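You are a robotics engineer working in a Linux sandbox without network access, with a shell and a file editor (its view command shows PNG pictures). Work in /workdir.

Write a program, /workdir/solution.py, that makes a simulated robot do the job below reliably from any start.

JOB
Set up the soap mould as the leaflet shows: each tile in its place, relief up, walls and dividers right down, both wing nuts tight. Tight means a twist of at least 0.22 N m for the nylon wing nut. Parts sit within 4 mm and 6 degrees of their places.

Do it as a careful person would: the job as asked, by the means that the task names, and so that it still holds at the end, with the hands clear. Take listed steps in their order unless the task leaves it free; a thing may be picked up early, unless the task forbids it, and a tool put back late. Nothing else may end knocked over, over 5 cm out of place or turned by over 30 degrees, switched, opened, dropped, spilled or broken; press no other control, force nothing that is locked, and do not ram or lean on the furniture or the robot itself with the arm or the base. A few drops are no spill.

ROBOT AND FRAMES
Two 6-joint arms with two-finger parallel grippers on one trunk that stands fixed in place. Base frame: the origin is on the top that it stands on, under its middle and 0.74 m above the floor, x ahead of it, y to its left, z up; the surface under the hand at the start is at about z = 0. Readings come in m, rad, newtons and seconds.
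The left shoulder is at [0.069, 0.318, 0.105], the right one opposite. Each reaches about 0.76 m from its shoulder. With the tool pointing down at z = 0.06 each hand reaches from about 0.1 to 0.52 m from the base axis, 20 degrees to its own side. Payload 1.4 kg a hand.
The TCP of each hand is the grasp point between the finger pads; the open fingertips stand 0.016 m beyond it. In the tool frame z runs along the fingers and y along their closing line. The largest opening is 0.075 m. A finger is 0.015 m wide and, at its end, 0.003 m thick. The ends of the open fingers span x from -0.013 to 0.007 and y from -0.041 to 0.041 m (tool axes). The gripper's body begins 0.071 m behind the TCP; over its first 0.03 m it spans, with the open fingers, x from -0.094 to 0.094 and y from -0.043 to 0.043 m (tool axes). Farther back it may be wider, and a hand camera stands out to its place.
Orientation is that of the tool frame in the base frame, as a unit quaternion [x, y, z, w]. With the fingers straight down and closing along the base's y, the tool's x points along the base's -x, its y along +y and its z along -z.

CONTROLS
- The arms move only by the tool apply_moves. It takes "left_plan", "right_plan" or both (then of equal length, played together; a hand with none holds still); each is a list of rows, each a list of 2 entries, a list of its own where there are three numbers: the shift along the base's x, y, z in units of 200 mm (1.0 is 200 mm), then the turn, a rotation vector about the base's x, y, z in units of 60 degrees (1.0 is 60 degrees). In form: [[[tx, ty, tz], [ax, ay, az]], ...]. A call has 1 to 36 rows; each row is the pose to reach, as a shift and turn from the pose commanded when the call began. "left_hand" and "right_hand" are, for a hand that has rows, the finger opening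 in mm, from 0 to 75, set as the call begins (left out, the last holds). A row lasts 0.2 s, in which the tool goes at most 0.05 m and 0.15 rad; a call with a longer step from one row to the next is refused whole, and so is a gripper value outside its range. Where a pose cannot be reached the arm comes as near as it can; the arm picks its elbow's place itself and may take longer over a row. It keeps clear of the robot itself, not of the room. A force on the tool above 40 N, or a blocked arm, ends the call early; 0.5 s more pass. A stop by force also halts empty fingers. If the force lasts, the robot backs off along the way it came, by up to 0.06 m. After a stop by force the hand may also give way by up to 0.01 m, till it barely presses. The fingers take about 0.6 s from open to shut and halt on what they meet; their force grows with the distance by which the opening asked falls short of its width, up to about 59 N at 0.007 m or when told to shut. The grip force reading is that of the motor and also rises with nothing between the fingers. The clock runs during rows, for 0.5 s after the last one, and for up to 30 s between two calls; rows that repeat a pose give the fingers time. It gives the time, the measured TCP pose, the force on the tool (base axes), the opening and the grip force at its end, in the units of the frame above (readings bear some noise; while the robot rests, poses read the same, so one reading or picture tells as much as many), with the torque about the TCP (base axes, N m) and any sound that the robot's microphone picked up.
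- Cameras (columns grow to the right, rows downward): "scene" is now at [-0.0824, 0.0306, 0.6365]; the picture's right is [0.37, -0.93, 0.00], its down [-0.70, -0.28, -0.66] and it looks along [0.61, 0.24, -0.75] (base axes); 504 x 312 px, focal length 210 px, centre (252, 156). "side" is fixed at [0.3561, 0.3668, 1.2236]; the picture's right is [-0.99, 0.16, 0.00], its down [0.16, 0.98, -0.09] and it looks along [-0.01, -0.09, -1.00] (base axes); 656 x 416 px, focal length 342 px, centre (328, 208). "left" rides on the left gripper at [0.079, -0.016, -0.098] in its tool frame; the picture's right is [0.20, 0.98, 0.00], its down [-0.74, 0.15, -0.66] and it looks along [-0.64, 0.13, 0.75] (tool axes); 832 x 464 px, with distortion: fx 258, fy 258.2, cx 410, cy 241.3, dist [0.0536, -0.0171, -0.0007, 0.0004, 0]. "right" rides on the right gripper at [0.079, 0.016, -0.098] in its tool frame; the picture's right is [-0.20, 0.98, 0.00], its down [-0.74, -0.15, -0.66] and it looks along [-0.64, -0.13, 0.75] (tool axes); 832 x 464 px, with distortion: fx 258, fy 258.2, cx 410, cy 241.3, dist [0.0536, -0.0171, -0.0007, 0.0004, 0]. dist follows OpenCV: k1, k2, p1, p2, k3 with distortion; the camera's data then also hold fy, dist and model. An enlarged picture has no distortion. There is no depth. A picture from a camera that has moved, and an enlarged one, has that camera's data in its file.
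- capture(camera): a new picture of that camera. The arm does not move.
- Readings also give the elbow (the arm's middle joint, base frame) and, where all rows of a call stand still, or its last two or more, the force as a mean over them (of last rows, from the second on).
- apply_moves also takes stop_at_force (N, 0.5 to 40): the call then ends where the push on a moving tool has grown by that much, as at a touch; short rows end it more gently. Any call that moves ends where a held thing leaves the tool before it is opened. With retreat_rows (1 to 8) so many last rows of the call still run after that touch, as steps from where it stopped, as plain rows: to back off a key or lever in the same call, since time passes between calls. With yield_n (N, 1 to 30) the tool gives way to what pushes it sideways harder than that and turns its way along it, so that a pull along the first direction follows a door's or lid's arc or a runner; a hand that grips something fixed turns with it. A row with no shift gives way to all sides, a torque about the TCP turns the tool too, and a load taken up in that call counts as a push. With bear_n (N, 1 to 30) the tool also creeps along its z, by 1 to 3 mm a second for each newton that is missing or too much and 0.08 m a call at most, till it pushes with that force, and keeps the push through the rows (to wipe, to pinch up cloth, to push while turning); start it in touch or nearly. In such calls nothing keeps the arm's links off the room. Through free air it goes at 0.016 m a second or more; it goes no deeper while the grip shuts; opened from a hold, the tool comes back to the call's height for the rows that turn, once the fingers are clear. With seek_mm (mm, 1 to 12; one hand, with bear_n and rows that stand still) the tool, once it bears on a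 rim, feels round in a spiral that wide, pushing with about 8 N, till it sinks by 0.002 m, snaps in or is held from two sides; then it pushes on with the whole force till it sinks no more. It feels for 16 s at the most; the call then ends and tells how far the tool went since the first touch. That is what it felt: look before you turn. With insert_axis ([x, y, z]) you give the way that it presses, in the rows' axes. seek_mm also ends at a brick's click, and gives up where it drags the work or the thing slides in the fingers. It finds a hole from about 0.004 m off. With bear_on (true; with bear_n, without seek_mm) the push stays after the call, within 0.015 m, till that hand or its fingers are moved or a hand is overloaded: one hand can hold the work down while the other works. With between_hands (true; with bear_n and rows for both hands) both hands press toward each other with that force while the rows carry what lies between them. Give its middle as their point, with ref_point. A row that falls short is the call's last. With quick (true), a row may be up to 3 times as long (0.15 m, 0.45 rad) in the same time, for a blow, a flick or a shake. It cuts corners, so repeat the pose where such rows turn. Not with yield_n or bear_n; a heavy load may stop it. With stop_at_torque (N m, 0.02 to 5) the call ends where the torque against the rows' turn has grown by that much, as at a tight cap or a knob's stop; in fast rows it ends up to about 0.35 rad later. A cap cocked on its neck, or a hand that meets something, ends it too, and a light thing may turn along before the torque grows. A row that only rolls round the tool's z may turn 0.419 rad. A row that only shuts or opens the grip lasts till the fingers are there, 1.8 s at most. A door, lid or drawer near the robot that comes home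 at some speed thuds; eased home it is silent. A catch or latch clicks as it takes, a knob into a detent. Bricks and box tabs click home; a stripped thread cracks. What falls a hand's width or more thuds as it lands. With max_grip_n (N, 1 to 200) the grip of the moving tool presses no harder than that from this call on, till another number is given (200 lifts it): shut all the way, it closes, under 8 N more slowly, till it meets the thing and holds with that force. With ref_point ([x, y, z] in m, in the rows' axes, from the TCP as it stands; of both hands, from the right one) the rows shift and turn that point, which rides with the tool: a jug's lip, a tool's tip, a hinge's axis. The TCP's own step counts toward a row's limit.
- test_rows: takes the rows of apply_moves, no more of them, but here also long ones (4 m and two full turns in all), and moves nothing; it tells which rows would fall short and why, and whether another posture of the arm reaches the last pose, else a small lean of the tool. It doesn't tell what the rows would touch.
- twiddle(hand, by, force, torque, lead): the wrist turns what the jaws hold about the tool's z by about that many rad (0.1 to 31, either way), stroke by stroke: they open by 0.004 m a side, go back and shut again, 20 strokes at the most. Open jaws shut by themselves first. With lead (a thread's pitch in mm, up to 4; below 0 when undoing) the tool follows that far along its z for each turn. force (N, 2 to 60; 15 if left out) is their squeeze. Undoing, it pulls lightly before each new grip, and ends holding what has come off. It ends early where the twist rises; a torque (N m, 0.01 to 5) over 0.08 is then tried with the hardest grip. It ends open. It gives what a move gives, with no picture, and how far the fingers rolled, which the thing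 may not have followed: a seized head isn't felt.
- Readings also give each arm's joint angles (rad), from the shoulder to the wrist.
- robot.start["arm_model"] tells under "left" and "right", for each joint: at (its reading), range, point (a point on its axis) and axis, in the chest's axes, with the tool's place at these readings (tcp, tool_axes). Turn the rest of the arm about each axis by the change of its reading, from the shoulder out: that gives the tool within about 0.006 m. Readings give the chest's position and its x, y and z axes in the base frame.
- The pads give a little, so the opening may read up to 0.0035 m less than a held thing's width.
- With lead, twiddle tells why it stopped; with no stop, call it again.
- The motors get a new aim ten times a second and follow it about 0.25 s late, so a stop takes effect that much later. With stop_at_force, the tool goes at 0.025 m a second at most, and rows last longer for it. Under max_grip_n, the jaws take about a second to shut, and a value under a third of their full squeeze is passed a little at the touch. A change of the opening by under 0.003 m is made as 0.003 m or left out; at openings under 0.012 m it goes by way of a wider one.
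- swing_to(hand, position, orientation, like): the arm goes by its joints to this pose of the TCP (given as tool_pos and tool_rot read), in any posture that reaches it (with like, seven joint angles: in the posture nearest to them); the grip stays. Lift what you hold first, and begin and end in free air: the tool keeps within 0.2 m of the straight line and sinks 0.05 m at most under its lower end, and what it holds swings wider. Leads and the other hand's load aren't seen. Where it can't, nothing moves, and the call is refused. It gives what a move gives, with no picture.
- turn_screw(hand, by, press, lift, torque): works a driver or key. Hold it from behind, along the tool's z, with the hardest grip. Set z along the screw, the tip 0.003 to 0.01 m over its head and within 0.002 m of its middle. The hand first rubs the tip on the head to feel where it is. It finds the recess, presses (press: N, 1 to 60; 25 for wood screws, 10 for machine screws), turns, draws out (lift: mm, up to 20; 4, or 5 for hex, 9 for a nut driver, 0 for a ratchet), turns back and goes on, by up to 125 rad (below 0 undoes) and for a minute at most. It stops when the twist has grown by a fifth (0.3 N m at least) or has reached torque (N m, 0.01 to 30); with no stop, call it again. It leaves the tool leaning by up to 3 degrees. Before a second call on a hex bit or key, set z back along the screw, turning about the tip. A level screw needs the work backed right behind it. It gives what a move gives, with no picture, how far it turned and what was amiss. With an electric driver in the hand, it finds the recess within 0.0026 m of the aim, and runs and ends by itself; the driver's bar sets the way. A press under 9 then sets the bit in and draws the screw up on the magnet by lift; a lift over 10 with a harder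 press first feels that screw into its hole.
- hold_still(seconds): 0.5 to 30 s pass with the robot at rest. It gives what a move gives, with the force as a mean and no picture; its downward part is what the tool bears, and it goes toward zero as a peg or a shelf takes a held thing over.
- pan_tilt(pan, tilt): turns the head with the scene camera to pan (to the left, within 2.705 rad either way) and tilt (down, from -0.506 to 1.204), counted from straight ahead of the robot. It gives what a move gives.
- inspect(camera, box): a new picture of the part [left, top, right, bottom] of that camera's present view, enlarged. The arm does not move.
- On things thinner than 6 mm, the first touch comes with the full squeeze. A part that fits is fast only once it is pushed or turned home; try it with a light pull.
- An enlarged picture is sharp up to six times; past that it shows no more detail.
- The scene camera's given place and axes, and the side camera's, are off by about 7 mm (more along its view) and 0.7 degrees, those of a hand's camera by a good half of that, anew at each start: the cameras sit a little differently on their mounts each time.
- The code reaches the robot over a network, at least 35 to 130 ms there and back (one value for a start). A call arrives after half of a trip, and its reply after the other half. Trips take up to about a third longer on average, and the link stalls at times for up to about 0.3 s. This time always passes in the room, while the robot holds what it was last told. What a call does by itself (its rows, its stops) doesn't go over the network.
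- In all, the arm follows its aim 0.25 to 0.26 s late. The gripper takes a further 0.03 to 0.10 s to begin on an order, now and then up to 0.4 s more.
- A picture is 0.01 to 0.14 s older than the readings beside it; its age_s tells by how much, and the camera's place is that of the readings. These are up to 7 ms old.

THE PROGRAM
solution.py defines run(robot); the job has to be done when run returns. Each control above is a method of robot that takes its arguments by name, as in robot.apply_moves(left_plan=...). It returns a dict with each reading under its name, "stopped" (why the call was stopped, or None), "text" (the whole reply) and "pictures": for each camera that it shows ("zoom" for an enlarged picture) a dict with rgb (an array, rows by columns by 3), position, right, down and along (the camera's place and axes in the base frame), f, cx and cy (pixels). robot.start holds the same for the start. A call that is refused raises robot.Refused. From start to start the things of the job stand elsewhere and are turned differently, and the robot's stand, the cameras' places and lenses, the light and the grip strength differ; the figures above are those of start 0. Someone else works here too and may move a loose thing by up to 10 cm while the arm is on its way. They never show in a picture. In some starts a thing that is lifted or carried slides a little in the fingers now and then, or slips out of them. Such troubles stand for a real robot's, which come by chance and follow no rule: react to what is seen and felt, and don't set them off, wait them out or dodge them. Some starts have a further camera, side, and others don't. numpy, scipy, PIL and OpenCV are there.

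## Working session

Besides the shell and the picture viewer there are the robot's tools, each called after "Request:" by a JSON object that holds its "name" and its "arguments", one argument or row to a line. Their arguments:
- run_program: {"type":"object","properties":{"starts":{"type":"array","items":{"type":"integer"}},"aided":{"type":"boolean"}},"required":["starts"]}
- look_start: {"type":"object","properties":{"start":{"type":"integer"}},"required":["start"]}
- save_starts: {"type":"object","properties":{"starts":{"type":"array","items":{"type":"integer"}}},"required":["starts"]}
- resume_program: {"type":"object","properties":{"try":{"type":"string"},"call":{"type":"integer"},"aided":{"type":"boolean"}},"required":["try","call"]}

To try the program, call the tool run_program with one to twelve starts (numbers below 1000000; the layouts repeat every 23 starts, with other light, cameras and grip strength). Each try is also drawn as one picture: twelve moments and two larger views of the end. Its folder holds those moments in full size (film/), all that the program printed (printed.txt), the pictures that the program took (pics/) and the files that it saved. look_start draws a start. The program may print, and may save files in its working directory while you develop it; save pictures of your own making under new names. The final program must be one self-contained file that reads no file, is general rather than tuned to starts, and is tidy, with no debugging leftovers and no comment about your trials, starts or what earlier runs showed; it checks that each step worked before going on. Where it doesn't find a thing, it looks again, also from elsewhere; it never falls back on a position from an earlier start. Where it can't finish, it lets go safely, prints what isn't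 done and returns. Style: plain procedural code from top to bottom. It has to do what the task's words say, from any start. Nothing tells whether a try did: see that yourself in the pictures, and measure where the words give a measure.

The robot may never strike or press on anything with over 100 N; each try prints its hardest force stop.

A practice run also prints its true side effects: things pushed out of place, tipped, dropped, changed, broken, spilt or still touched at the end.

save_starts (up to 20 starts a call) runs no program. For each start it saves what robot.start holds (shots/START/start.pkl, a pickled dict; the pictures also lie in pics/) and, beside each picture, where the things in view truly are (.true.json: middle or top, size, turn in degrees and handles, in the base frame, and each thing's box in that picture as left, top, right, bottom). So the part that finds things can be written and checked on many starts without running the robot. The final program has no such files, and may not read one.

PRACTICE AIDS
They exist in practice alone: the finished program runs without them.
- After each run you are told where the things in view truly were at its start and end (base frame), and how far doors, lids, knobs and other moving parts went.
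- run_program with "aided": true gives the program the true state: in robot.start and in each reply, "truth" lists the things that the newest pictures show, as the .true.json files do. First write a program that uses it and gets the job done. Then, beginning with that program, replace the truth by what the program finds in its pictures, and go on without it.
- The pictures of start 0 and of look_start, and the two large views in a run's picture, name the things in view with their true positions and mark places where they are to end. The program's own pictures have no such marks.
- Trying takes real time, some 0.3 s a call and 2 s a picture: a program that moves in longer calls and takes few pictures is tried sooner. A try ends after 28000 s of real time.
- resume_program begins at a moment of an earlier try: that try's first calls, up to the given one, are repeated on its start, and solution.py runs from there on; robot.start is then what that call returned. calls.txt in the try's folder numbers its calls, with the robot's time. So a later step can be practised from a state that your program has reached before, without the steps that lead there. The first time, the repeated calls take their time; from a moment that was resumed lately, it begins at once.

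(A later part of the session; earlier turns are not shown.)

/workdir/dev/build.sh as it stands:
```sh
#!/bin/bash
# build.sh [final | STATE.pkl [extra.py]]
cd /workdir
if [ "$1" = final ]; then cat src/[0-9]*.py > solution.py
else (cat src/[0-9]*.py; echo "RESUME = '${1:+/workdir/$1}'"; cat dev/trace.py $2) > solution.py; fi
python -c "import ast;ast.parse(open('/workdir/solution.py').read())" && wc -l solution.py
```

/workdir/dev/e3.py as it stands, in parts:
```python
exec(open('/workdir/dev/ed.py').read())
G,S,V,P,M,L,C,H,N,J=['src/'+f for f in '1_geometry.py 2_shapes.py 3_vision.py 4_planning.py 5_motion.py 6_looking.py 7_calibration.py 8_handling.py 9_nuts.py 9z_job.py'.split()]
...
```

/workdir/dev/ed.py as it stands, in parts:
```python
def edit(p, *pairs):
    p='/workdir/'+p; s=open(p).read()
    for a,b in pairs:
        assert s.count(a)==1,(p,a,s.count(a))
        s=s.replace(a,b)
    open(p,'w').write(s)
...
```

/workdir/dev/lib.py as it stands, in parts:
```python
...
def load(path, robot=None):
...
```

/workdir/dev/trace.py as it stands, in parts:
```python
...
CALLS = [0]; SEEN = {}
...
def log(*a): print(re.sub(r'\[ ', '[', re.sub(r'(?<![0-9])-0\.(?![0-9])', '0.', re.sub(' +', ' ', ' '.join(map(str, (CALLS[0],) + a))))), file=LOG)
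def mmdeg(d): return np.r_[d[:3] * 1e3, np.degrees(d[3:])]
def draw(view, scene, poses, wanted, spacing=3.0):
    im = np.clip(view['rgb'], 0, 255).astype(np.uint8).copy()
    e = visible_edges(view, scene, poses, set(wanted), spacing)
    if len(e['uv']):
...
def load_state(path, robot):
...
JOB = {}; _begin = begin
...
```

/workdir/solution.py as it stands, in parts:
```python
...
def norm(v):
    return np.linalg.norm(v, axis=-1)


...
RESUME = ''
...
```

```bash
cd /workdir; cat src/9z_job*; cat dev/trace.py; cat dev/tr.sh dev/stat.py dev/ed.py dev/p1.py dev/lib.py
```

```text
# ---------------------------------------------------------------- the job

def begin(robot):
    """All that the program knows, as one dict; at first only what the start's readings tell."""
    start = robot.start
    job = {"robot": robot, "now": dict(start), "first pan": start["head pan, tilt"][0],
           "lens": dict(start["pictures"], head=start["pictures"]["scene"]), "head": camera_pose(start["pictures"]["scene"]),
           "bench colour": {}, "walls": [], "clutter": np.ones(np.ceil(np.diff(BENCH, axis=0)[0] / CELL).astype(int), np.float32),
           "adrift": set(ARMS), "out": set(ARMS), "calibrated": False,
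           "kind": {"base": "base", "rack": "rack"}, "poses": {}, "last seen": {}, "held": None, "placed": {}, "tight": set(),
           "doubted": set(), "failed": {}, "setbacks": 0}
    job["command"] = {arm: joints(job, arm) for arm in ARMS}
    job["nominal mount"] = dict({arm: inv(read_pose(job, arm)) @ camera_pose(job["lens"][arm]) for arm in ARMS}, head=np.eye(4))
    for kind, _ in sum(STEPS, []):
        job["kind"][f"{kind} {sum(other == kind for other in job['kind'].values()) + 1}"] = kind
    return job


def parts(job):
    return [name for name, kind in job["kind"].items() if kind in ENTRY]


def prepare(job):
    """Finds the parts and what stands around them, and calibrates the robot on them."""
    job.update(stand=dict.fromkeys(ARMS + ["head"], np.eye(4)), mount=dict(job["nominal mount"]), poses={},
               calibration=dict.fromkeys(ARMS, np.zeros(6)), joint_error=dict.fromkeys(ARMS, np.zeros(6)))
    views = [wide_view(job, vantage) for vantage in VANTAGES]
    for names in (["base"], parts(job)):
        survey(job, names, views)
        if "base" not in job["poses"]:
            raise Setback("the mould's base is not to be seen")
        add_rack(job)
        adjust(job, views)
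        map_clutter(job, views)
    calibrate(job, views)


def add_rack(job):
    """The rack stands under the dividers: the long one in one row of slots, the short ones in the other."""
    long, short = ([T for name, T in job["poses"].items() if job["kind"][name] == kind] for kind in DIVIDERS)
    if long and short:
        side = np.sign((inv(long[0]) @ short[0])[1, 3])
        job["poses"]["rack"] = pose(rz(heading(long[0])), apply(long[0], (0, 0.024 * side, 0)) * [1, 1, 0])


def open_seats(job):
    """The seats that are still empty in the first step that is not done."""
    steps = [[(kind, seat) for kind, seat in step if not any(seat is taken for taken in job["placed"].values())] for step in STEPS]
    return next((seats for seats in steps if seats), [])


def loose_nuts(job):
    return [name for name in job["placed"] if job["kind"][name] == "nut" and name not in job["tight"]]


def next_move(job):
    """Brings one part to its seat, or a stage nearer to it. A part that lies astray on the mould goes first."""
    if loose_nuts(job) and not job["held"]:
        return screw_down(job, loose_nuts(job)[0])
    seats, loose = open_seats(job), [name for name in parts(job) if name in job["poses"] and name not in job["placed"]]
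    astray = [name for name in loose if on_mould(job, name)]
    due = [name for name in loose if job["kind"][name] in dict(seats)]
    plan = plan_move(job, [job["held"]["name"]] if job["held"] else astray or due, seats)
    if plan is None:
        raise Setback("no way is found to take the next part")
    try:
        if job["held"] or pick(job, plan):
            (put_in if "seat" in plan else hand_over if "next grasp" in plan else put_down)(job, plan)
    except Setback:
        job["failed"].setdefault(job["kind"][plan["name"]], []).append(plan["grasp"])
        raise


def get_clear(job, arm):
    """Lifts what the hand holds over the mould, or else lets go of whatever is between its fingers and draws back."""
    held = job["held"]
    if holds(job, arm):
        lowest = outline(job, held["name"])[:, 2].min()
        if lowest < 0.1 and glide(job, arm, [shift(0, 0, 0.105 - lowest) @ tool(job, arm)], step=0.008):
            let_go(job)
    elif held or tool(job, arm)[2, 3] < 0.125:
        glide(job, arm, [tool(job, arm)] * 2, jaws=opening(job, arm) + 0.012 * (job["now"][arm + "_finger_force"] > 3))
        glide(job, arm, [aim(job, arm) @ shift(0, 0, -0.05 if held else -0.03)], step=0.008)


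def find_mould(job, views):
    """Finds the base again, with all that is on it."""
    names, scene, before = mould(job), bench_scene(job), poses_with(job, views)
    for mm in (0, 5, 25, 60):
        poses = search(views, scene, before, names, set(names), (mm, mm, 0), (0, 0, mm / 4)) if mm else before
        result = fit(views, scene, poses, [belief(job, name, poses) for name in names], set(names), (6, 4, 3), 3.0)
        if total_share(result, names) > 0.6:
            return adopt(job, result, names)
    raise Setback("the mould is not to be seen")


def out_of_place(job, views, names):
    """Those of the named parts that do not show where they should in the views."""
    poses = poses_with(job, views)
    result = fit(views, bench_scene(job), poses, [prior(name, None, poses[name], 0.7, 0.3) for name in job["poses"]], set(names), (4, 3), 3.0)
    return [name for name in names if result["count"][name] > 40 and shows(job, result, name) < 0.5]


def take_stock(job):
    """Gets the hands out of the way, and finds anew the mould and each part that is not where it was."""
    for arm in sorted(job["out"], key=lambda arm: holds(job, arm)):
        get_clear(job, arm)
    views = [wide_view(job, vantage) for vantage in VANTAGES[:2]]
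    job["last seen"].update(job["poses"])
    for name in job["doubted"]:
        job["poses"].pop(name, None)
        job["placed"].pop(name, None)
    find_mould(job, views)
    loose = [name for name in parts(job) if name not in job["placed"] and not (job["held"] and job["held"]["name"] == name)]
    lost = [name for name in loose if name not in job["poses"]] + out_of_place(job, views, [name for name in loose if name in job["poses"]])
    merits = survey(job, lost, views)
    spotted = {name: job["poses"].pop(name) for name in lost if name in job["poses"]}
    for name in sorted(lost, key=merits.get, reverse=True):
        track_down(job, name, views, [poses[name] for poses in (spotted, job["last seen"]) if name in poses])
    for name in out_of_place(job, views, [name for name in job["placed"] if name not in job["tight"]]):
        seat = job["placed"].pop(name)
        if not track_down(job, name, views, [job["last seen"][name]]):
            job["placed"][name], job["poses"][name] = seat, job["last seen"][name]
    for kind, seat in sum(STEPS, []):
        for name in [name for name in job["poses"] if job["kind"][name] == kind and name not in job["placed"]]:
            if sits_in(job, name, seat):
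                job["placed"][name] = seat
    job["doubted"].clear()


def work(job):
    """Goes through the leaflet's steps, and takes stock after each setback. Ends when all is done or nothing comes of many tries."""
    tries, done, unsure = 0, 0, False
    while (open_seats(job) or loose_nuts(job) or unsure) and tries < 14:
        try:
            if not job["calibrated"]:
                prepare(job)
            elif unsure or job["doubted"]:
                take_stock(job)
            unsure = False
            if open_seats(job) or loose_nuts(job):
                next_move(job)
        except Setback as setback:
            print("Setback:", setback)
            job["setbacks"], unsure = job["setbacks"] + 1, True
            if job["held"]:
                job["held"]["setbacks"] += 1
        progress = len(job["placed"]) + len(job["tight"])
        tries, done = (0, progress) if progress > done else (tries + 1, done)


def finish(job):
    """Lays down what is still held, takes the hands clear, and tells what is not done."""
    try:
        if job["held"]:
            plan = plan_aside(job, job["held"]["name"], job["held"])
            if plan:
                put_down(job, plan)
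        for arm in sorted(job["out"]):
            get_clear(job, arm)
            rest(job, arm)
    except Setback as setback:
        print("Setback:", setback)
    undone = [f"{name} is not in place" for name in parts(job) if name not in job["placed"]] + [f"{name} is not tight" for name in loose_nuts(job)]
    print("Not done: " + "; ".join(undone) if undone else "The mould is set up.")


def run(robot):
    job = begin(robot)
    work(job)
    finish(job)

# ================= dev only
import re, pickle, time, json, os, traceback
np.set_printoptions(precision=1, suppress=True, linewidth=220)
LOG = open('trace.txt', 'w', buffering=1)
CALLS = [0]; SEEN = {}
class Proxy:
    def __init__(s, r): s.r = r; s.start = r.start; s.Refused = r.Refused
    def __getattr__(s, n):
        f = getattr(s.r, n)
        def g(*a, **k):
            CALLS[0] += 1
            out = f(*a, **k)
            if out.get('stopped'): log('   STOPPED', n, out['stopped'])
            if n not in ('inspect', 'capture'):
                for l in out.get('text', '').split('\n'):
                    key = re.sub(r'[-0-9.]+', '#', l)
                    if l.split(':')[0] not in s.start and 'mean force' not in l and 'joints allow' not in l and 'stopped in row' not in l and SEEN.setdefault(key, 0) < (50 if re.search('sound|heard|click|thud|crack', l) else 2):
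                        SEEN[key] += 1; log('   TEXT', n, l)
            return out
        return g
def log(*a): print(re.sub(r'\[ ', '[', re.sub(r'(?<![0-9])-0\.(?![0-9])', '0.', re.sub(' +', ' ', ' '.join(map(str, (CALLS[0],) + a))))), file=LOG)
def mmdeg(d): return np.r_[d[:3] * 1e3, np.degrees(d[3:])]
def draw(view, scene, poses, wanted, spacing=3.0):
    im = np.clip(view['rgb'], 0, 255).astype(np.uint8).copy()
    e = visible_edges(view, scene, poses, set(wanted), spacing)
    if len(e['uv']):
        e['at'], e['quality'] = edge_candidates(view, e, 3)
        gap, w, _ = edge_residuals(view, e, poses, [], 2.5)
        for p, g, ww in zip(e['uv'], gap, w):
            im[int(round(p[1])), int(round(p[0]))] = (0, 255, 255) if ww > 0.1 and abs(g) < 1.3 else (255, 0, 0)
    return im
DEPTH = [0]; LASTFIT = {}
_fit = fit
def fit(views, scene, poses, priors, wanted, *a, **k):
    r = _fit(views, scene, poses, priors, wanted, *a, **k)
    LASTFIT.update(views=views, scene=scene, r=r, wanted=wanted, priors=priors, n=LASTFIT.get('n', 0) + 1)
    return r
def show_fit(tag):
    if 'r' not in LASTFIT: return
    f = LASTFIT; r = f['r']
    ims = [draw(v, f['scene'], r['poses'], f['wanted']) for v in f['views']]
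    h = max(i.shape[0] for i in ims)
    cv2.imwrite(f'fit_{CALLS[0]:04d}_{tag}.jpg', np.hstack([np.pad(i, ((0, h - i.shape[0]), (0, 0), (0, 0))) for i in ims])[..., ::-1], [1, 92])
    out = []
    for p in f['priors']:
        P = r['poses'][p['parent']] if p['parent'] else np.eye(4)
        d = mmdeg(offset(inv(P) @ r['poses'][p['body']], p['nominal']))
        if p is f['priors'][-1] or p is f['priors'][0] or np.abs(d).max() > 2:
            out.append(f"{p['body'].split(' at ')[0]} {r['share'].get(p['body'], total_share(r, f['wanted'])):.2f}/{r['count'].get(p['body'], sum(r['count'].values()))} {d}")
    log('   fit', tag, f"x{f['n']}", ' | '.join(out)); LASTFIT.clear()
def traced(name, after=None, show=False):
    f = globals()[name]
    def g(*a, **k):
        t = time.time()
        if show: LASTFIT.clear()
        try:
            out = f(*a, **k)
        except Setback as e:
            if show: show_fit(name)
            log(name, 'SETBACK', e); raise
        if show: show_fit(name)
        if after: log(name, after(out, *a, **k))
        return out
    globals()[name] = g
def forces(job, arm): return f"F{np.array(job['now'][arm + '_force']).round().astype(int)} lag{(offset(aim(job, arm), tool(job, arm))[:3] * 1e3).round().astype(int)}"
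traced('fingertips_seen', lambda o, *a: None if o is None else o * 1e3, True)
traced('landmark_view', None, True)
traced('solve_calibration', lambda o, job, c, *a: f"{c} {o} dq{np.degrees(job['calibration'][c])} stand{mmdeg(offset(job['stand'][c], np.eye(4)))} mount{mmdeg(offset(job['mount'][c], job['nominal mount'][c]))}")
traced('map_clutter', lambda o, job, *a: np.array([job['walls'][1][2][1], job['walls'][0][3][1]]) * 1e3)
traced('survey', lambda o, job, names, v: f"{len(v)} views " + ' '.join(f"{n}:{MERIT.get(n, 0):.2f}{np.round(job['poses'][n][:3, 3] * 1e3).astype(int) if n in job['poses'] else None}" for n in names))
MERIT = {}
_spot = spot
def spot(job, v, name, *a, **k):
    o = _spot(job, v, name, *a, **k); MERIT[name] = o[0]; return o
traced('sight', None, True)
traced('locate', None, True)
traced('plan_move', lambda p, *a: p and f"{p['name']} {p['grasp']['arm']} g{p['grasp']['index']} {'seat' if 'seat' in p else 'rough' if 'rough' in p else 'hand' if 'next grasp' in p else 'bench'} cost {p['cost']:.1f} {(p['goal'][:3, 3] * 1e3).astype(int)}")
traced('line_up', lambda o, job, arm, target, *a, **k: f"{mmdeg(offset(tool(job, arm), target))} {forces(job, arm)}")
traced('scrub', lambda o, job, arm, *a: f"z {tool(job, arm)[2, 3] * 1e3:.1f} {forces(job, arm)}")
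traced('lower', lambda o, job, arm, target, *a, **k: f"{mmdeg(offset(tool(job, arm), target))} z {tool(job, arm)[2, 3] * 1e3:.1f} {forces(job, arm)}")
traced('set_jaws', lambda o, job, arm, w, *a, **k: f"{arm} {w * 1e3:.1f} -> {opening(job, arm) * 1e3:.1f} {job['now'][arm + '_finger_force']} at {tool(job, arm)[:3, 3] * 1e3} {forces(job, arm)}")
traced('read_nut', lambda o, job, arm, name: o and f"{o * 1e3:.1f} yaw {np.degrees(heading(job['poses'][name])) % 180:.0f}", True)
traced('plan_stroke', lambda o, *a: f"{o['arm']} {np.degrees(rotvec(o['lean']))} {np.degrees(o['first']):.0f}")
traced('turn_nut', lambda o, job, st: f"{o} {job['now'][st['arm'] + '_wrist_torque'][2]:.2f} idle {np.median(st['idle']):.2f} left {stroke_yaw(job, st) - st['first'] + np.pi:.2f} grip {job['now'][st['arm'] + '_finger_force']} {opening(job, st['arm']) * 1e3:.1f} off {(apply(tool(job, st['arm']), [-0.002, -0.0015, 0.016]) - st['centre']) * 1e3} {forces(job, st['arm'])}")
traced('find_mould', None, True)
def rel(k, T, goal): return mmdeg(offset(min([inv(goal) @ T @ a for a in alike(k)], key=lambda A: apart(k, A, np.eye(4))), np.eye(4)))
traced('misfit', lambda o, k, T, goal: f"{k} {np.array(o) * 1e3} {rel(k, T, goal)}")
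def save_state(job):
    st = {k: v for k, v in job.items() if k != 'robot'}
    st['now'] = {k: v for k, v in st['now'].items() if k != 'pictures'}
    seats = [s for step in STEPS for _, s in step]
    st['placed'] = {n: [i for i, s in enumerate(seats) if s is t][0] for n, t in job['placed'].items()}
    st['lens'] = {k: dict(v, rgb=np.zeros(v['rgb'].shape[:2] + (0,))) for k, v in job['lens'].items()}
    pickle.dump(st, open(f'state_{CALLS[0]:04d}.pkl', 'wb'))
def load_state(path, robot):
    job = pickle.load(open(path, 'rb')); job['robot'] = robot; job.setdefault('doubted', set()); job.setdefault('tight', set())
    seats = [s for step in STEPS for _, s in step]
    job['placed'] = {n: seats[i] for n, i in job['placed'].items()}
    if 'racks' in job:
        L = [T for k, T in job['racks'] if k == 'long divider'][0]; Sh = [T for k, T in job.pop('racks') if k != 'long divider'][0]
        job['kind']['rack'] = 'rack'; job['poses']['rack'] = pose(rz(heading(L)), apply(L, (0, 0.024 * np.sign((inv(L) @ Sh)[1, 3]), 0)) * [1, 1, 0])
        job.update({'failed': {}, 'setbacks': 0, 'last seen': {}, 'bench colour': {'head': job['bench colour']}, 'doubted': set()})
    return job
import resource
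_next_move, _take_stock, _prepare = next_move, take_stock, prepare
def staged(f):
    def g(job):
        if f is not _prepare: save_state(job)
        log('====', f.__name__, f"t={job['now']['time']:.0f} real={time.time() - T0:.0f} placed={len(job['placed'])} {resource.getrusage(0).ru_maxrss // 1000}MB")
        try:
            return f(job)
        except Setback as e:
            log('!!!!', e); raise
    return g
next_move, take_stock, prepare = map(staged, (next_move, take_stock, prepare))
_route = route
def route(*a):
    o = _route(*a)
    if o[2] > 0.008: log('   route lacks', round(o[2] * 1e3), 'least', round(o[1].min() * 1e3), 'ends', (o[1][[0, -1]] * 1e3).round())
    return o
def brief(T): return None if T is None else f"{(T[:3, 3] * 1e3).astype(int)} up{T[2, :3].round(2) * 100} yaw {np.degrees(heading(T)):.0f}"
traced('out_of_place', lambda o, *a: o)
traced('push_outward', lambda o, *a: o)
_best_guess = best_guess
def best_guess(job, views, name, guesses):
    t = time.time(); o = _best_guess(job, views, name, guesses)
    log('best_guess', name, views[0]['source'], len(guesses), f"{o[0]:.2f}", brief(o[1]), f"{time.time() - t:.0f}s")
    if o[1] is not None:
        scene = bench_scene(job) + [(name, SHAPES[job['kind'][name]], np.eye(4))]
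        LASTFIT.update(views=views, scene=scene, r=dict(poses=dict(poses_with(job, views), **{name: o[1]})), wanted={name}, priors=[])
        show_fit('guess_' + views[0]['source'])
    st = {k: v for k, v in job.items() if k not in ('robot', 'now', 'lens', 'placed')}
    pickle.dump((st, [dict(v, maps={}, rgb=v['rgb'].astype(np.uint8)) for v in views], name, guesses), open(f"guess_{CALLS[0]:04d}_{name[:4]}.pkl", 'wb'))
    return o
JOB = {}; _begin = begin
def begin(robot):
    JOB['job'] = _begin(robot); return JOB['job']
_run = run
T0 = time.time()
def run(robot):
    robot = Proxy(robot)
    try:
        if RESUME:
            CALLS[0] = int(RESUME[-8:-4]); job = JOB['job'] = load_state(RESUME, robot)
            EXPERIMENT(job) if 'EXPERIMENT' in globals() else (work(job), finish(job))
        else:
            _run(robot)
    except Exception:
        log(traceback.format_exc()[-500:]); print(traceback.format_exc()[-100:])
    if JOB: save_state(JOB['job'])
    log("end", f"real={time.time() - T0:.0f}")
#!/bin/bash
# tr.sh RUN [from] [lines] [width] : compact trace
grep -v '^ *File\|^ *[~^]' /workdir/runs/$1*/trace.txt | awk -v a=${2:-0} '$1>=a' | sed 's/fit locate/loc/; s/ [0-9.]*\/[0-9]* \[[-0-9. ]*\] |/ |/' | cut -c1-${4:-150} | head -${3:-80}
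import sys,re,glob
# stat.py RUNGLOB : one line per run: for each move kind(arm) tries[s scrubs] final misfit
for d in sorted(glob.glob('/workdir/runs/'+sys.argv[1]+'*')):
    out=[];cur=None
    for l in open(d+'/trace.txt'):
        w=l.split()
        if len(w)<2: continue
        if w[1]=='plan_move':
            m=re.match(r'\d+ plan_move (\w+)(?: (divider))? \d (\w)\w+ g\w+ (\w+)',l)
            cur=dict(n=(m[1][:4]+m[3].upper()+dict(seat='',bench='>',rough='~',hand='=')[m[4]]) if m else 'NONE',s=0,u=0,f='',c=w[0]); out.append(cur)
        elif cur:
            if w[1]=='scrub': cur['s']+=1
            if w[1]=='line_up': cur['u']+=1
            if w[1]=='misfit': cur['f']=re.search(r'\[(.*?)\]',l)[1].replace(' ','/')
            if w[1]=='turn_nut': cur['t']=cur.get('t',0)+1; cur['f']=f"t{cur['t']}:{w[3]}"
            if w[1]=='!!!!': cur['f']+=f" !{w[0]}:{' '.join(w[2:])[4:28]}!"
        if w[1]=='end': out.append(dict(n='end',s=0,u=0,f=' '.join(w[2:]),c=w[0]))
    print(d.split('/')[-1],' '.join(f"{c['n']}{'s'*c['s']}{'u'*(c['u']-2)}({c['f']})" for c in out))
def edit(p, *pairs):
    p='/workdir/'+p; s=open(p).read()
    for a,b in pairs:
        assert s.count(a)==1,(p,a,s.count(a))
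        s=s.replace(a,b)
    open(p,'w').write(s)
def between(p,a,b):
    s=open('/workdir/'+p).read(); i=s.index(a); return s[i:s.index(b,i+1)] if b else s[i:]
exec(open('/workdir/dev/lib.py').read())
import resource
def show(p):
    if not p: return None
    g=p['grasp']; o=f"{p['name']} {g['arm']} g{g['index']} w{g['width']*1e3:.0f} tip{apply(g['tool'],[0,0,.016])*1e3} z{g['tool'][:3,2]} cost {p['cost']:.1f} goal{p['goal'][:3,3]*1e3} "+('seat' if 'seat' in p else 'rough' if 'rough' in p else 'bench' if 'next grasp' not in p else 'HAND')
    if 'next grasp' in p:
        h=p['next grasp']; o+=f" tip{apply(h['tool'],[0,0,.016])*1e3} z{h['tool'][:3,2]} dirs {(p['goal']@g['tool'])[:3,2]} {(p['goal']@h['tool'])[:3,2]}"
    return o
def plan(job):
    seats=open_seats(job); kinds={k for k,_ in seats}
    t=time.time(); p=plan_move(job,[n for n in job['poses'] if job['kind'][n] in kinds and n not in job['placed']],seats)
    print(show(p),f"{time.time()-t:.1f}s",resource.getrusage(0).ru_maxrss//1000,'MB'); return p
np.set_printoptions(precision=1)
if __name__=='__main__' and len(sys.argv)>1:
    print({k:len(v['cost']) for k,v in GRASPS.items()})
    for f in sys.argv[1:]: plan(load(f))
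import pickle,time,json,sys,glob,os
from PIL import Image
for f in sorted(glob.glob('/workdir/src/[0-9]*.py')): exec(compile(open(f).read(),f,'exec'))
np.set_printoptions(precision=2,suppress=True,linewidth=200)
NAME={'mould base':'base','side wall':'wall','end block':'block','long divider':'long divider','short divider':'short divider','clamp cleat':'cleat','sun tile':'sun','leaf tile':'leaf','flower tile':'flower'}
LAY=json.load(open('/workdir/dev/layouts.json'))
def truth_of(s): return [(NAME[t['name']],pose(rz(np.radians(t['yaw'])),t['centre'][:2]+[t['foot_top_z'][0]])) for t in LAY[str(s%23)]]
def sheet(ims,cols,out='/workdir/dev/a.png',scale=1):
    h=max(i.shape[0] for i in ims);w=max(i.shape[1] for i in ims)
    M=np.zeros((h*((len(ims)+cols-1)//cols),w*cols,3),np.uint8)
    for k,i in enumerate(ims): M[(k//cols)*h:,(k%cols)*w:][:i.shape[0],:i.shape[1]]=i
    Image.fromarray(cv2.resize(M,None,fx=scale,fy=scale,interpolation=cv2.INTER_AREA)).save(out)
def diff(A,B): d=offset(A,B); return np.r_[d[:3]*1e3,np.degrees(d[3:])]
def stitched(q): return dict(q[0],rgb=np.vstack([np.hstack([q[0]['rgb'],q[1]['rgb']]),np.hstack([q[2]['rgb'],q[3]['rgb']])]))

def load(path, robot=None):
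    job = pickle.load(open(path, 'rb')); job['robot'] = robot; job.setdefault('doubted', set()); job.setdefault('tight', set())
    seats = [s for step in STEPS for _, s in step]
    job['placed'] = {n: seats[i] for n, i in job['placed'].items()}
    if 'racks' in job:
        L = [T for k, T in job['racks'] if k == 'long divider'][0]; Sh = [T for k, T in job.pop('racks') if k != 'long divider'][0]
        job['kind']['rack'] = 'rack'; job['poses']['rack'] = pose(rz(heading(L)), apply(L, (0, 0.024 * np.sign((inv(L) @ Sh)[1, 3]), 0)) * [1, 1, 0])
        job.update({'failed': {}, 'setbacks': 0, 'last seen': {}, 'bench colour': {'head': job['bench colour']}, 'doubted': set()})
    return job
```

View /workdir/start0/pics/000_side.png

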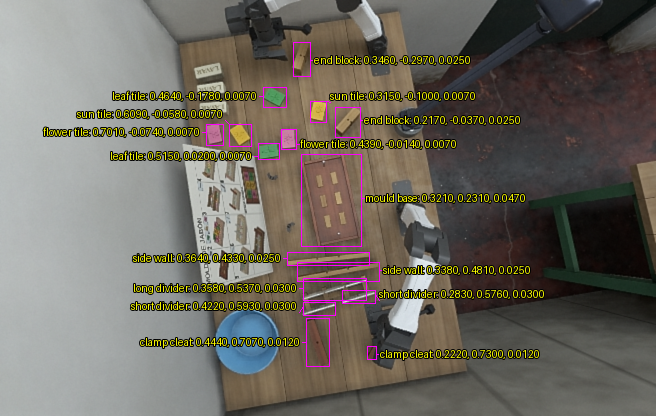

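```bash
cd /workdir; ls runs | tail -30; df -h /workdir | tail -1; free -m; dev/build.sh runs/034_start60/state_0344.pkl
```

```text
012_start35
013_start25
014_start25
015_start25
016_start25
017_start25
018_start25
019_start25
020_start25
021_start25
022_start25
023_start25
024_start25
025_start25
026_start25
027_start25
028_start25
029_start25
030_start25
031_start25
032_start25
033_start25
034_start50
034_start51
034_start52
034_start54
034_start55
034_start56
034_start57
034_start60
/dev/vda        252G  2.9G   79G   4% /
               total        used        free      shared  buff/cache   available
Mem:            3987         383        3508          13         319        3603
Swap:              0           0           0
2509 solution.py
```

Request:
{"name": "resume_program", "arguments": {
  "try": "034_start60",
  "call": 344
}}

```text
start 60: the program ran to its end; ended at 1421 s after 405 calls; force stops 0; side effects: none; picture: runs/035_start60/film.png
truly, at the start (base frame, m): mould base middle [0.311, 0.025, 0.047], turned -99.0 degrees; flower tile middle [0.463, -0.116, 0.007], turned 0.0 degrees; sun tile middle [0.514, -0.316, 0.007], turned 137.0 degrees; leaf tile middle [0.303, -0.35, 0.007], turned 6.0 degrees; leaf tile middle [0.503, -0.188, 0.007], turned 10.0 degrees; sun tile middle [0.382, -0.291, 0.007], turned 82.0 degrees; flower tile middle [0.485, -0.416, 0.007], turned 61.0 degrees; long divider middle [0.329, 0.331, 0.03], turned 10.0 degrees; side wall middle [0.335, 0.226, 0.025], turned -5.0 degrees; end block middle [0.313, -0.518, 0.025], turned -180.0 degrees; short divider middle [0.252, 0.367, 0.03], turned 10.0 degrees; clamp cleat middle [0.241, 0.529, 0.012], turned -38.0 degrees; side wall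 middle [0.38, 0.27, 0.025], turned 0.0 degrees; end block middle [0.197, -0.315, 0.025], turned 90.0 degrees; short divider middle [0.39, 0.39, 0.03], turned 10.0 degrees; clamp cleat middle [0.477, 0.507, 0.012], turned -47.0 degrees
truly, at the end (base frame, m): mould base middle [0.309, 0.026, 0.047], turned -100.0 degrees; flower tile middle [0.295, 0.102, 0.025], turned 80.0 degrees; sun tile middle [0.335, 0.021, 0.025], turned -100.0 degrees; leaf tile middle [0.27, -0.041, 0.025], turned 80.0 degrees; leaf tile middle [0.348, 0.093, 0.025], turned 80.0 degrees; sun tile middle [0.283, 0.03, 0.025], turned 80.0 degrees; flower tile middle [0.323, -0.05, 0.025], turned -100.0 degrees; long divider middle [0.309, 0.025, 0.043], turned -100.0 degrees; side wall middle [0.251, 0.036, 0.043], turned 80.0 degrees; end block middle [0.331, 0.147, 0.043], turned 79.0 degrees; short divider middle [0.302, -0.011, 0.043], turned -10.0 degrees; clamp cleat middle [0.33, 0.146, 0.07], turned -100.0 degrees; side wall middle [0.367, 0.015, 0.043], turned -100.0 degrees; end block middle [0.288, -0.095, 0.043], turned -100.0 degrees; short divider middle [0.315, 0.061, 0.043], turned -10.0 degrees; clamp cleat middle [0.288, -0.094, 0.07], turned -100.0 degrees
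The mould is set up.
```

```bash
cd /workdir; python dev/stat.py 035; dev/tr.sh 035 0 60 170
```

```text
035_start60 blocR=() blocL(0.8/1.5) longL(1./-0.6) shorL(1.2/0.1) shorL(1.4/0.6) cleaL(1.2/0.3) cleaL(1.2/-0.1) nutLsuu(t13:0.45) nutL>() nutRu(t13:0.45) end(real=861)
344 ==== next_move t=652 real=282 placed=9 107MB
344 plan_move block 2 right g1289 hand cost 6.6 [456 279 141]
346 fit sight x1 right | block 2 0.98/179 [0. -0.1 0. 0. 0. -0.1]
347 line_up [0.4 -0.1 0. 0.2 -0.4 -0.5] F[0 0 1] lag[-1 0 -6]
349 set_jaws right 0.0 -> 49.6 55.1 at [358.3 -478.8 32.1] F[2 1 2] lag[-2 -1 -5]
353 fit sight x1 left | block 2 0.87/168 [0. 0.3 0.1 0. -0.2 0.2]
355 line_up [-0.1 0.6 -0.1 -0.6 -0.2 0. ] F[1 2 0] lag[-2 -2 5]
357 set_jaws left 0.0 -> 29.8 55.5 at [423. 310.7 132.6] F[1 2 0] lag[-3 -1 6]
358 set_jaws right 70.0 -> 69.4 0.1 at [435.2 277.1 182.1] F[0 -2 -1] lag[1 2 6]
360 ==== next_move t=699 real=316 placed=9 164MB
360 plan_move block 2 left g998 seat cost 0.9 [326 145 17]
363 loc x1 left | block 2 0.74/289 [2.5 -0.6 -1.1 -0.3 0.5 -0.1]
363 misfit block [2.1 89.3] [-0.3 1.2 87.5 2. -0.2 1.4]
364 line_up [0.1 0. -1. 0.2 0.5 0.3] F[1 -1 0] lag[-2 0 8]
365 lower [-0.8 0.8 -0.5 0.1 0.4 0. ] z 133.2 F[2 -1 1] lag[-1 0 9]
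365 misfit block [1.4 69.9] [0.7 1.2 69.6 0.4 -0.1 0. ]
366 lower [-1. 0.9 0.6 0.1 0.1 0. ] z 108.4 F[1 -1 0] lag[-1 -1 8]
366 misfit block [1.5 44.8] [0.7 1.3 44.6 0.2 -0.1 0. ]
369 lower [-1.5 0.5 -0.1 -0.1 -0.1 -0.3] z 70.7 F[0 2 0] lag[2 -2 1]
369 misfit block [1.8 7. ] [0.2 1.5 6.9 -0.1 0.1 -0.3]
370 lower [-1.5 0.6 2.9 0.1 0.1 -0.3] z 64.6 F[1 0 5] lag[3 -2 -2]
370 misfit block [1.9 1.1] [0.4 1.7 0.9 0.2 -0.1 -0.3]
372 set_jaws left 43.9 -> 43.5 0.1 at [341.8 145.4 64.3] F[-2 0 0] lag[-1 -1 1]
375 loc x1 left | block 2 0.85/254 [0.2 0.2 0.8 0.7 -0.2 -0.6]
375 misfit block [0.8 1.5] [0.2 0.2 0.8 0.7 -0.2 -0.6]
375 ==== next_move t=719 real=338 placed=10 164MB
375 plan_move long divider 1 left g612 seat cost 1.2 [306 25 17]
377 fit sight x1 left | long divider 1 0.82/193 [0.8 0.5 -0.3 0.7 -0.7 -0.1]
379 line_up [-1.1 -0.3 0.7 -0.1 -0.1 0.1] F[0 1 2] lag[-2 0 3]
382 set_jaws left 0.0 -> 3.2 56.2 at [322.4 330.8 43.9] F[0 0 1] lag[-3 0 2]
387 loc x1 left | long divider 1 0.87/341 [1.2 0.1 2.4 -1.1 0.3 0.2]
387 misfit long divider [5.7 60.9] [-3.8 2.5 56.2 0.9 2.4 0.8]
393 line_up [-0.5 0.2 1.1 -0.4 -0.1 0. ] F[1 -1 0] lag[-1 0 3]
395 lower [-0.3 0.1 0.1 -0.2 -0.1 -0.1] z 103.9 F[-1 0 0] lag[0 0 1]
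398 loc x1 left | long divider 1 0.87/353 [-0.1 0. 0. -0.1 -0.3 0.2]
398 misfit long divider [1.9 45.5] [1.3 -0.5 44.3 0.5 -0.6 -0.4]
399 lower [-0.7 -0.5 0.8 -0.5 -0.2 -0.3] z 100.2 F[0 -1 1] lag[0 0 0]
402 loc x1 left | long divider 1 0.87/347 [0. 0. 0. 0. -0.1 0.1]
402 misfit long divider [1.8 41.7] [1.2 -0.5 40.5 0.4 -0.6 -0.4]
403 lower [-0.9 -0.1 -0.4 0.1 0.2 -0.4] z 66.5 F[0 0 1] lag[0 0 0]
406 loc x1 left | long divider 1 0.90/239 [0. -0.2 0.7 0.3 -0.4 0.2]
406 misfit long divider [2. 6.3] [0.6 -0.8 5.5 -0.9 -0.4 -0.6]
408 lower [-0.5 -1.1 2.5 -0.3 0.7 -0.4] z 61.0 F[0 0 6] lag[1 2 -5]
411 loc x1 left | long divider 1 0.95/225 [0. 0.2 0.6 -0.1 -0.4 0.1]
411 misfit long divider [1.6 1.8] [1. -0.2 0.1 -0.7 -0.8 -0.5]
413 set_jaws left 22.0 -> 22.1 0.0 at [307.6 25.8 60.4] F[0 2 0] lag[0 0 2]
417 loc x1 left | long divider 1 0.92/340 [-1. -0.2 -0.7 -0.4 0. 0. ]
417 misfit long divider [1. -0.6] [-1. -0.2 -0.7 -0.4 0. 0. ]
417 ==== next_move t=758 real=376 placed=11 168MB
417 plan_move short divider 2 left g1529 seat cost 2.0 [312 61 17]
419 fit sight x1 left | short divider 2 0.88/194 [-0.2 0.1 0.4 0.3 -0.1 0. ]
420 line_up [-0.3 -0.2 2. 0.1 -0.2 0.3] F[1 -1 0] lag[-3 2 5]
423 set_jaws left 0.0 -> 2.9 55.9 at [402.5 394.6 54.2] F[0 0 1] lag[-3 0 1]
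427 loc x1 left | short divider 2 0.97/168 [0.3 -0.1 -1.2 -0.3 0. 0.1]
427 misfit short divider [2.7 61.5] [0.7 1.5 59.5 0.6 2.1 0.1]
430 line_up [0.6 0.2 -1.4 -0.1 0.1 0. ] F[2 -1 1] lag[-4 0 9]
431 lower [-0.3 0.7 0. 0. 0.1 0.1] z 109.5 F[1 -2 0] lag[-3 -1 9]
433 loc x1 left | short divider 2 0.82/159 [0.2 -0.1 -0.1 0. 0.2 -0.1]
433 misfit short divider [1.2 44.2] [-0.6 0.8 43.8 0. 0.4 0.2]
435 lower [-0.8 0. -0.7 0. -0.1 0.1] z 83.9 F[2 -1 0] lag[-2 0 6]
```

View /workdir/runs/035_start60/film.png

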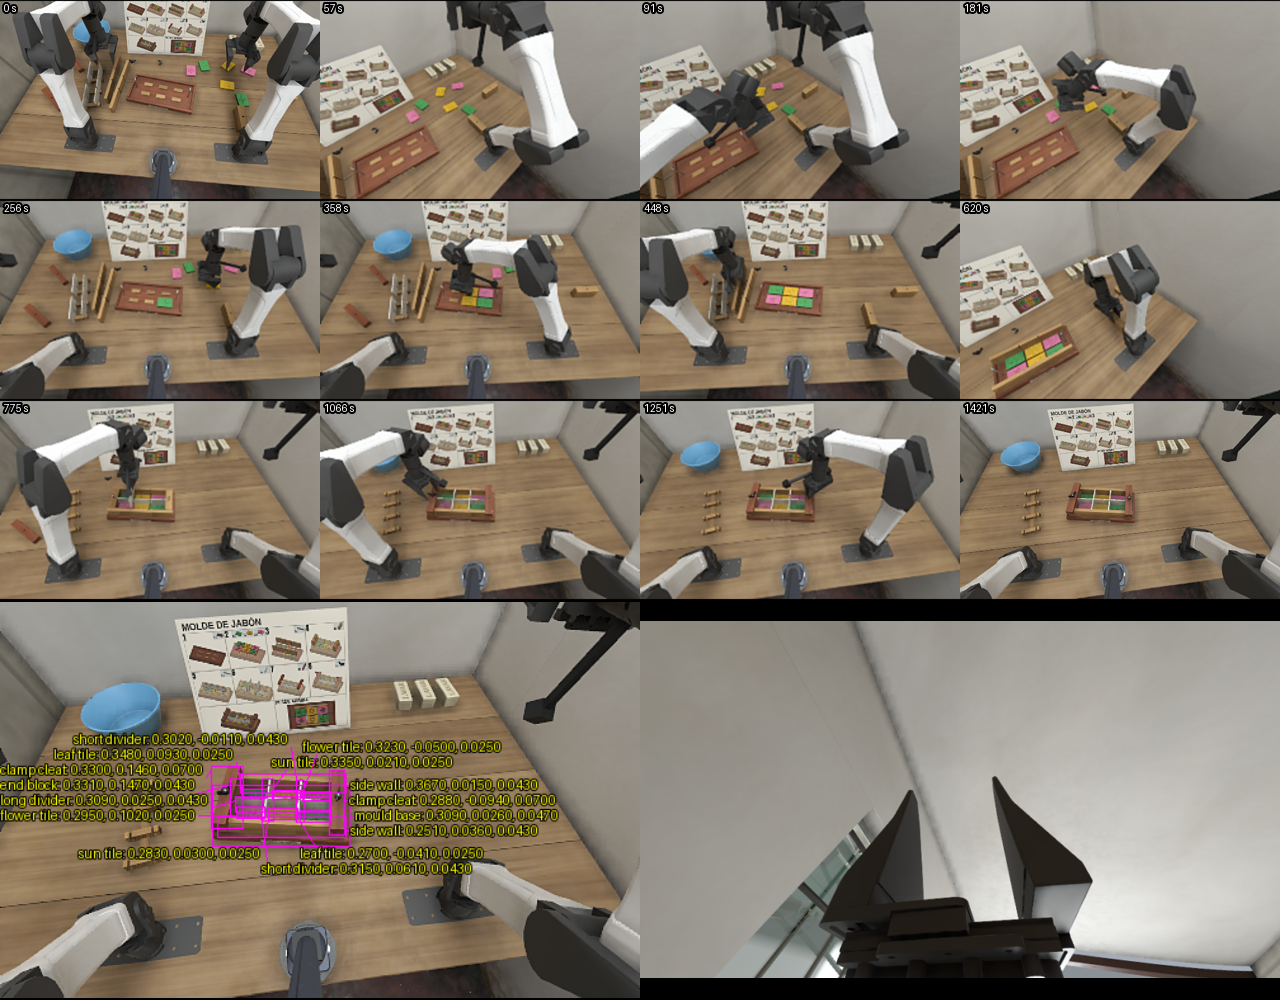

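```bash
cd /workdir; cat > dev/build.sh <<'EOF'
#!/bin/bash
# build.sh [final | "STATE.pkl STATE.pkl ..." [extra.py]]
cd /workdir
if [ "$1" = final ]; then cat src/[0-9]*.py > solution.py
else (cat src/[0-9]*.py; echo "RESUME = '$1'.split()"; cat dev/trace.py $2) > solution.py; fi
python -c "import ast;ast.parse(open('/workdir/solution.py').read())" && wc -l solution.py
EOF
python - <<'EOF'
exec(open('/workdir/dev/ed.py').read())
edit('dev/trace.py',("""        if RESUME:
            CALLS[0] = int(RESUME[-8:-4]); job = JOB['job'] = load_state(RESUME, robot)
""","""        if RESUME and robot.start['time'] > 1:
            def gap(p):
                now = pickle.load(open('/workdir/' + p, 'rb'))['now']
                return abs(now['time'] - robot.start['time']) + 1000 * sum(norm(np.subtract(now[k], robot.start.get(k, now[k]))) for k in ('left_tool_pos', 'right_tool_pos'))
            path = min(RESUME, key=gap)
            CALLS[0] = int(path[-8:-4]); job = JOB['job'] = load_state('/workdir/' + path, robot); log('resumed', path, gap(path))
"""))
EOF
ls runs/034_start56/state* runs/034_start57/state* runs/034_start52/state* runs/034_start54/state* | xargs -n1 basename | tr '\n' ' '; dev/build.sh "runs/034_start54/state_0640.pkl runs/034_start52/state_0294.pkl runs/034_start56/state_0600.pkl runs/034_start57/state_0311.pkl"
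```

```text
state_0075.pkl state_0094.pkl state_0115.pkl state_0134.pkl state_0160.pkl state_0175.pkl state_0197.pkl state_0217.pkl state_0251.pkl state_0294.pkl state_0320.pkl state_0344.pkl state_0074.pkl state_0095.pkl state_0110.pkl state_0132.pkl state_0152.pkl state_0177.pkl state_0195.pkl state_0216.pkl state_0250.pkl state_0287.pkl state_0312.pkl state_0326.pkl state_0361.pkl state_0398.pkl state_0426.pkl state_0465.pkl state_0481.pkl state_0505.pkl state_0532.pkl state_0547.pkl state_0579.pkl state_0640.pkl state_0652.pkl state_0662.pkl state_0672.pkl state_0075.pkl state_0097.pkl state_0122.pkl state_0144.pkl state_0169.pkl state_0205.pkl state_0236.pkl state_0255.pkl state_0279.pkl state_0314.pkl state_0326.pkl state_0371.pkl state_0396.pkl state_0446.pkl state_0484.pkl state_0517.pkl state_0553.pkl state_0574.pkl state_0600.pkl state_0602.pkl state_0629.pkl state_0655.pkl state_0682.pkl state_0709.pkl state_0712.pkl state_0074.pkl state_0094.pkl state_0117.pkl state_0141.pkl state_0161.pkl state_0189.pkl state_0215.pkl state_0251.pkl state_0311.pkl state_0341.pkl state_0357.pkl state_0361.pkl 2513 solution.py
```

Request:
{"name": "resume_program", "arguments": {
  "try": "034_start54",
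  "call": 640
}}

```text
start 54: the program ran to its end; ended at 1616 s after 246 calls; force stops 2, the hardest at 42 N; side effects: none; picture: runs/036_start54/film.png
truly, at the start (base frame, m): mould base middle [0.27, -0.026, 0.047], turned 169.0 degrees; flower tile middle [0.5, -0.128, 0.007], turned 20.0 degrees; sun tile middle [0.433, -0.261, 0.007], turned 100.0 degrees; leaf tile middle [0.384, -0.486, 0.007], turned -8.0 degrees; leaf tile middle [0.515, -0.28, 0.007], turned 0.0 degrees; sun tile middle [0.46, -0.363, 0.007], turned 11.0 degrees; flower tile middle [0.539, -0.45, 0.007], turned 36.0 degrees; long divider middle [0.343, 0.234, 0.03], turned 0.0 degrees; side wall middle [0.373, 0.119, 0.025], turned -4.0 degrees; end block middle [0.329, -0.354, 0.025], turned 173.0 degrees; short divider middle [0.273, 0.283, 0.03], turned 0.0 degrees; clamp cleat middle [0.294, 0.44, 0.012], turned 166.0 degrees; side wall middle [0.291, 0.17, 0.025], turned -5.0 degrees; end block middle [0.202, -0.335, 0.025], turned 124.0 degrees; short divider middle [0.413, 0.282, 0.03], turned 0.0 degrees; clamp cleat middle [0.445, 0.416, 0.012], turned -156.0 degrees
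truly, at the end (base frame, m): mould base middle [0.429, -0.368, 0.047], turned 160.0 degrees; flower tile middle [0.507, -0.368, 0.025], turned -20.0 degrees; sun tile middle [0.438, -0.343, 0.025], turned -20.0 degrees; leaf tile middle [0.37, -0.318, 0.025], turned -20.0 degrees; leaf tile middle [0.489, -0.418, 0.025], turned -20.0 degrees; sun tile middle [0.42, -0.393, 0.025], turned -20.0 degrees; flower tile middle [0.351, -0.368, 0.025], turned -20.0 degrees; long divider middle [0.429, -0.369, 0.043], turned -20.0 degrees; side wall middle [0.449, -0.312, 0.043], turned -20.0 degrees; end block middle [0.314, -0.326, 0.043], turned 161.0 degrees; short divider middle [0.395, -0.356, 0.043], turned -110.0 degrees; clamp cleat middle [0.545, -0.41, 0.07], turned -22.0 degrees; side wall middle [0.409, -0.423, 0.043], turned 160.0 degrees; end block middle [0.544, -0.41, 0.043], turned -20.0 degrees; short divider middle [0.463, -0.381, 0.043], turned -110.0 degrees; clamp cleat middle [0.314, -0.326, 0.07], turned -19.0 degrees
Setback: the block is not where it was seen
Setback: the right hand was stopped while lining up: stopped in row 6 (right hand): the force on the tool passed its limit at 40 N (the readings are from after the stop); the commanded pose is now the measured one
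Setback: the mould is not to be seen
Setback: the mould is not to be seen
Setback: the mould is not to be seen
Setback: the mould is not to be seen
Setback: the mould is not to be seen
Setback: the mould is not to be seen
Setback: the mould is not to be seen
Setback: the mould is not to be seen
Setback: the mould is not to be seen
Setback: the mould is not to be seen
Setback: the mould is not to be seen
Not done: block 2 is not in place; nut 1 is not in place
```

Request:
{"name": "resume_program", "arguments": {
  "try": "034_start56",
  "call": 600
}}

```text
start 56: the program ran to its end; ended at 2841 s after 787 calls; force stops 0; side effects: none; picture: runs/037_start56/film.png
truly, at the start (base frame, m): mould base middle [0.273, 0.107, 0.047], turned -48.0 degrees; flower tile middle [0.38, -0.132, 0.007], turned -134.0 degrees; sun tile middle [0.533, -0.169, 0.007], turned -3.0 degrees; leaf tile middle [0.443, -0.289, 0.007], turned 149.0 degrees; leaf tile middle [0.491, -0.072, 0.007], turned 29.0 degrees; sun tile middle [0.299, -0.257, 0.007], turned -14.0 degrees; flower tile middle [0.561, -0.287, 0.007], turned -88.0 degrees; long divider middle [0.356, 0.416, 0.03], turned 6.0 degrees; side wall middle [0.406, 0.318, 0.025], turned -3.0 degrees; end block middle [0.195, -0.123, 0.025], turned 119.0 degrees; short divider middle [0.282, 0.457, 0.03], turned 6.0 degrees; clamp cleat middle [0.098, 0.494, 0.012], turned 129.0 degrees; side wall middle [0.367, 0.361, 0.025], turned 2.0 degrees; end block middle [0.24, -0.381, 0.025], turned 146.0 degrees; short divider middle [0.421, 0.471, 0.03], turned 6.0 degrees; clamp cleat middle [0.454, 0.574, 0.012], turned -96.0 degrees
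truly, at the end (base frame, m): mould base middle [0.286, 0.128, 0.047], turned -39.0 degrees; flower tile middle [0.212, 0.153, 0.025], turned 141.0 degrees; sun tile middle [0.302, 0.149, 0.025], turned 142.0 degrees; leaf tile middle [0.327, 0.062, 0.025], turned -39.0 degrees; leaf tile middle [0.245, 0.194, 0.025], turned 141.0 degrees; sun tile middle [0.269, 0.107, 0.025], turned -39.0 degrees; flower tile middle [0.36, 0.103, 0.025], turned -38.0 degrees; long divider middle [0.286, 0.129, 0.043], turned -39.0 degrees; side wall middle [0.322, 0.174, 0.043], turned -39.0 degrees; end block middle [0.237, -0.08, 0.025], turned -19.0 degrees; short divider middle [0.257, 0.152, 0.043], turned -128.0 degrees; clamp cleat middle [0.237, -0.08, 0.052], turned -18.0 degrees; side wall middle [0.25, 0.083, 0.043], turned 141.0 degrees; end block middle [0.382, 0.052, 0.043], turned -38.0 degrees; short divider middle [0.314, 0.106, 0.043], turned 52.0 degrees; clamp cleat middle [0.382, 0.051, 0.07], turned -43.0 degrees
Setback: the wing nut is not seen on its stud
Setback: the nut does not go in
Setback: the wing nut is not seen on its stud
Setback: the nut is not where it was seen
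Setback: the nut slipped out of the fingers
Setback: the block is not where it was seen
Setback: the block is not where it was seen
Setback: the block is not where it was seen
Setback: no way is found to take the next part
Setback: no way is found to take the next part
Not done: sun 2 is not in place; block 1 is not in place; cleat 2 is not in place; nut 1 is not in place; nut 2 is not in place
```

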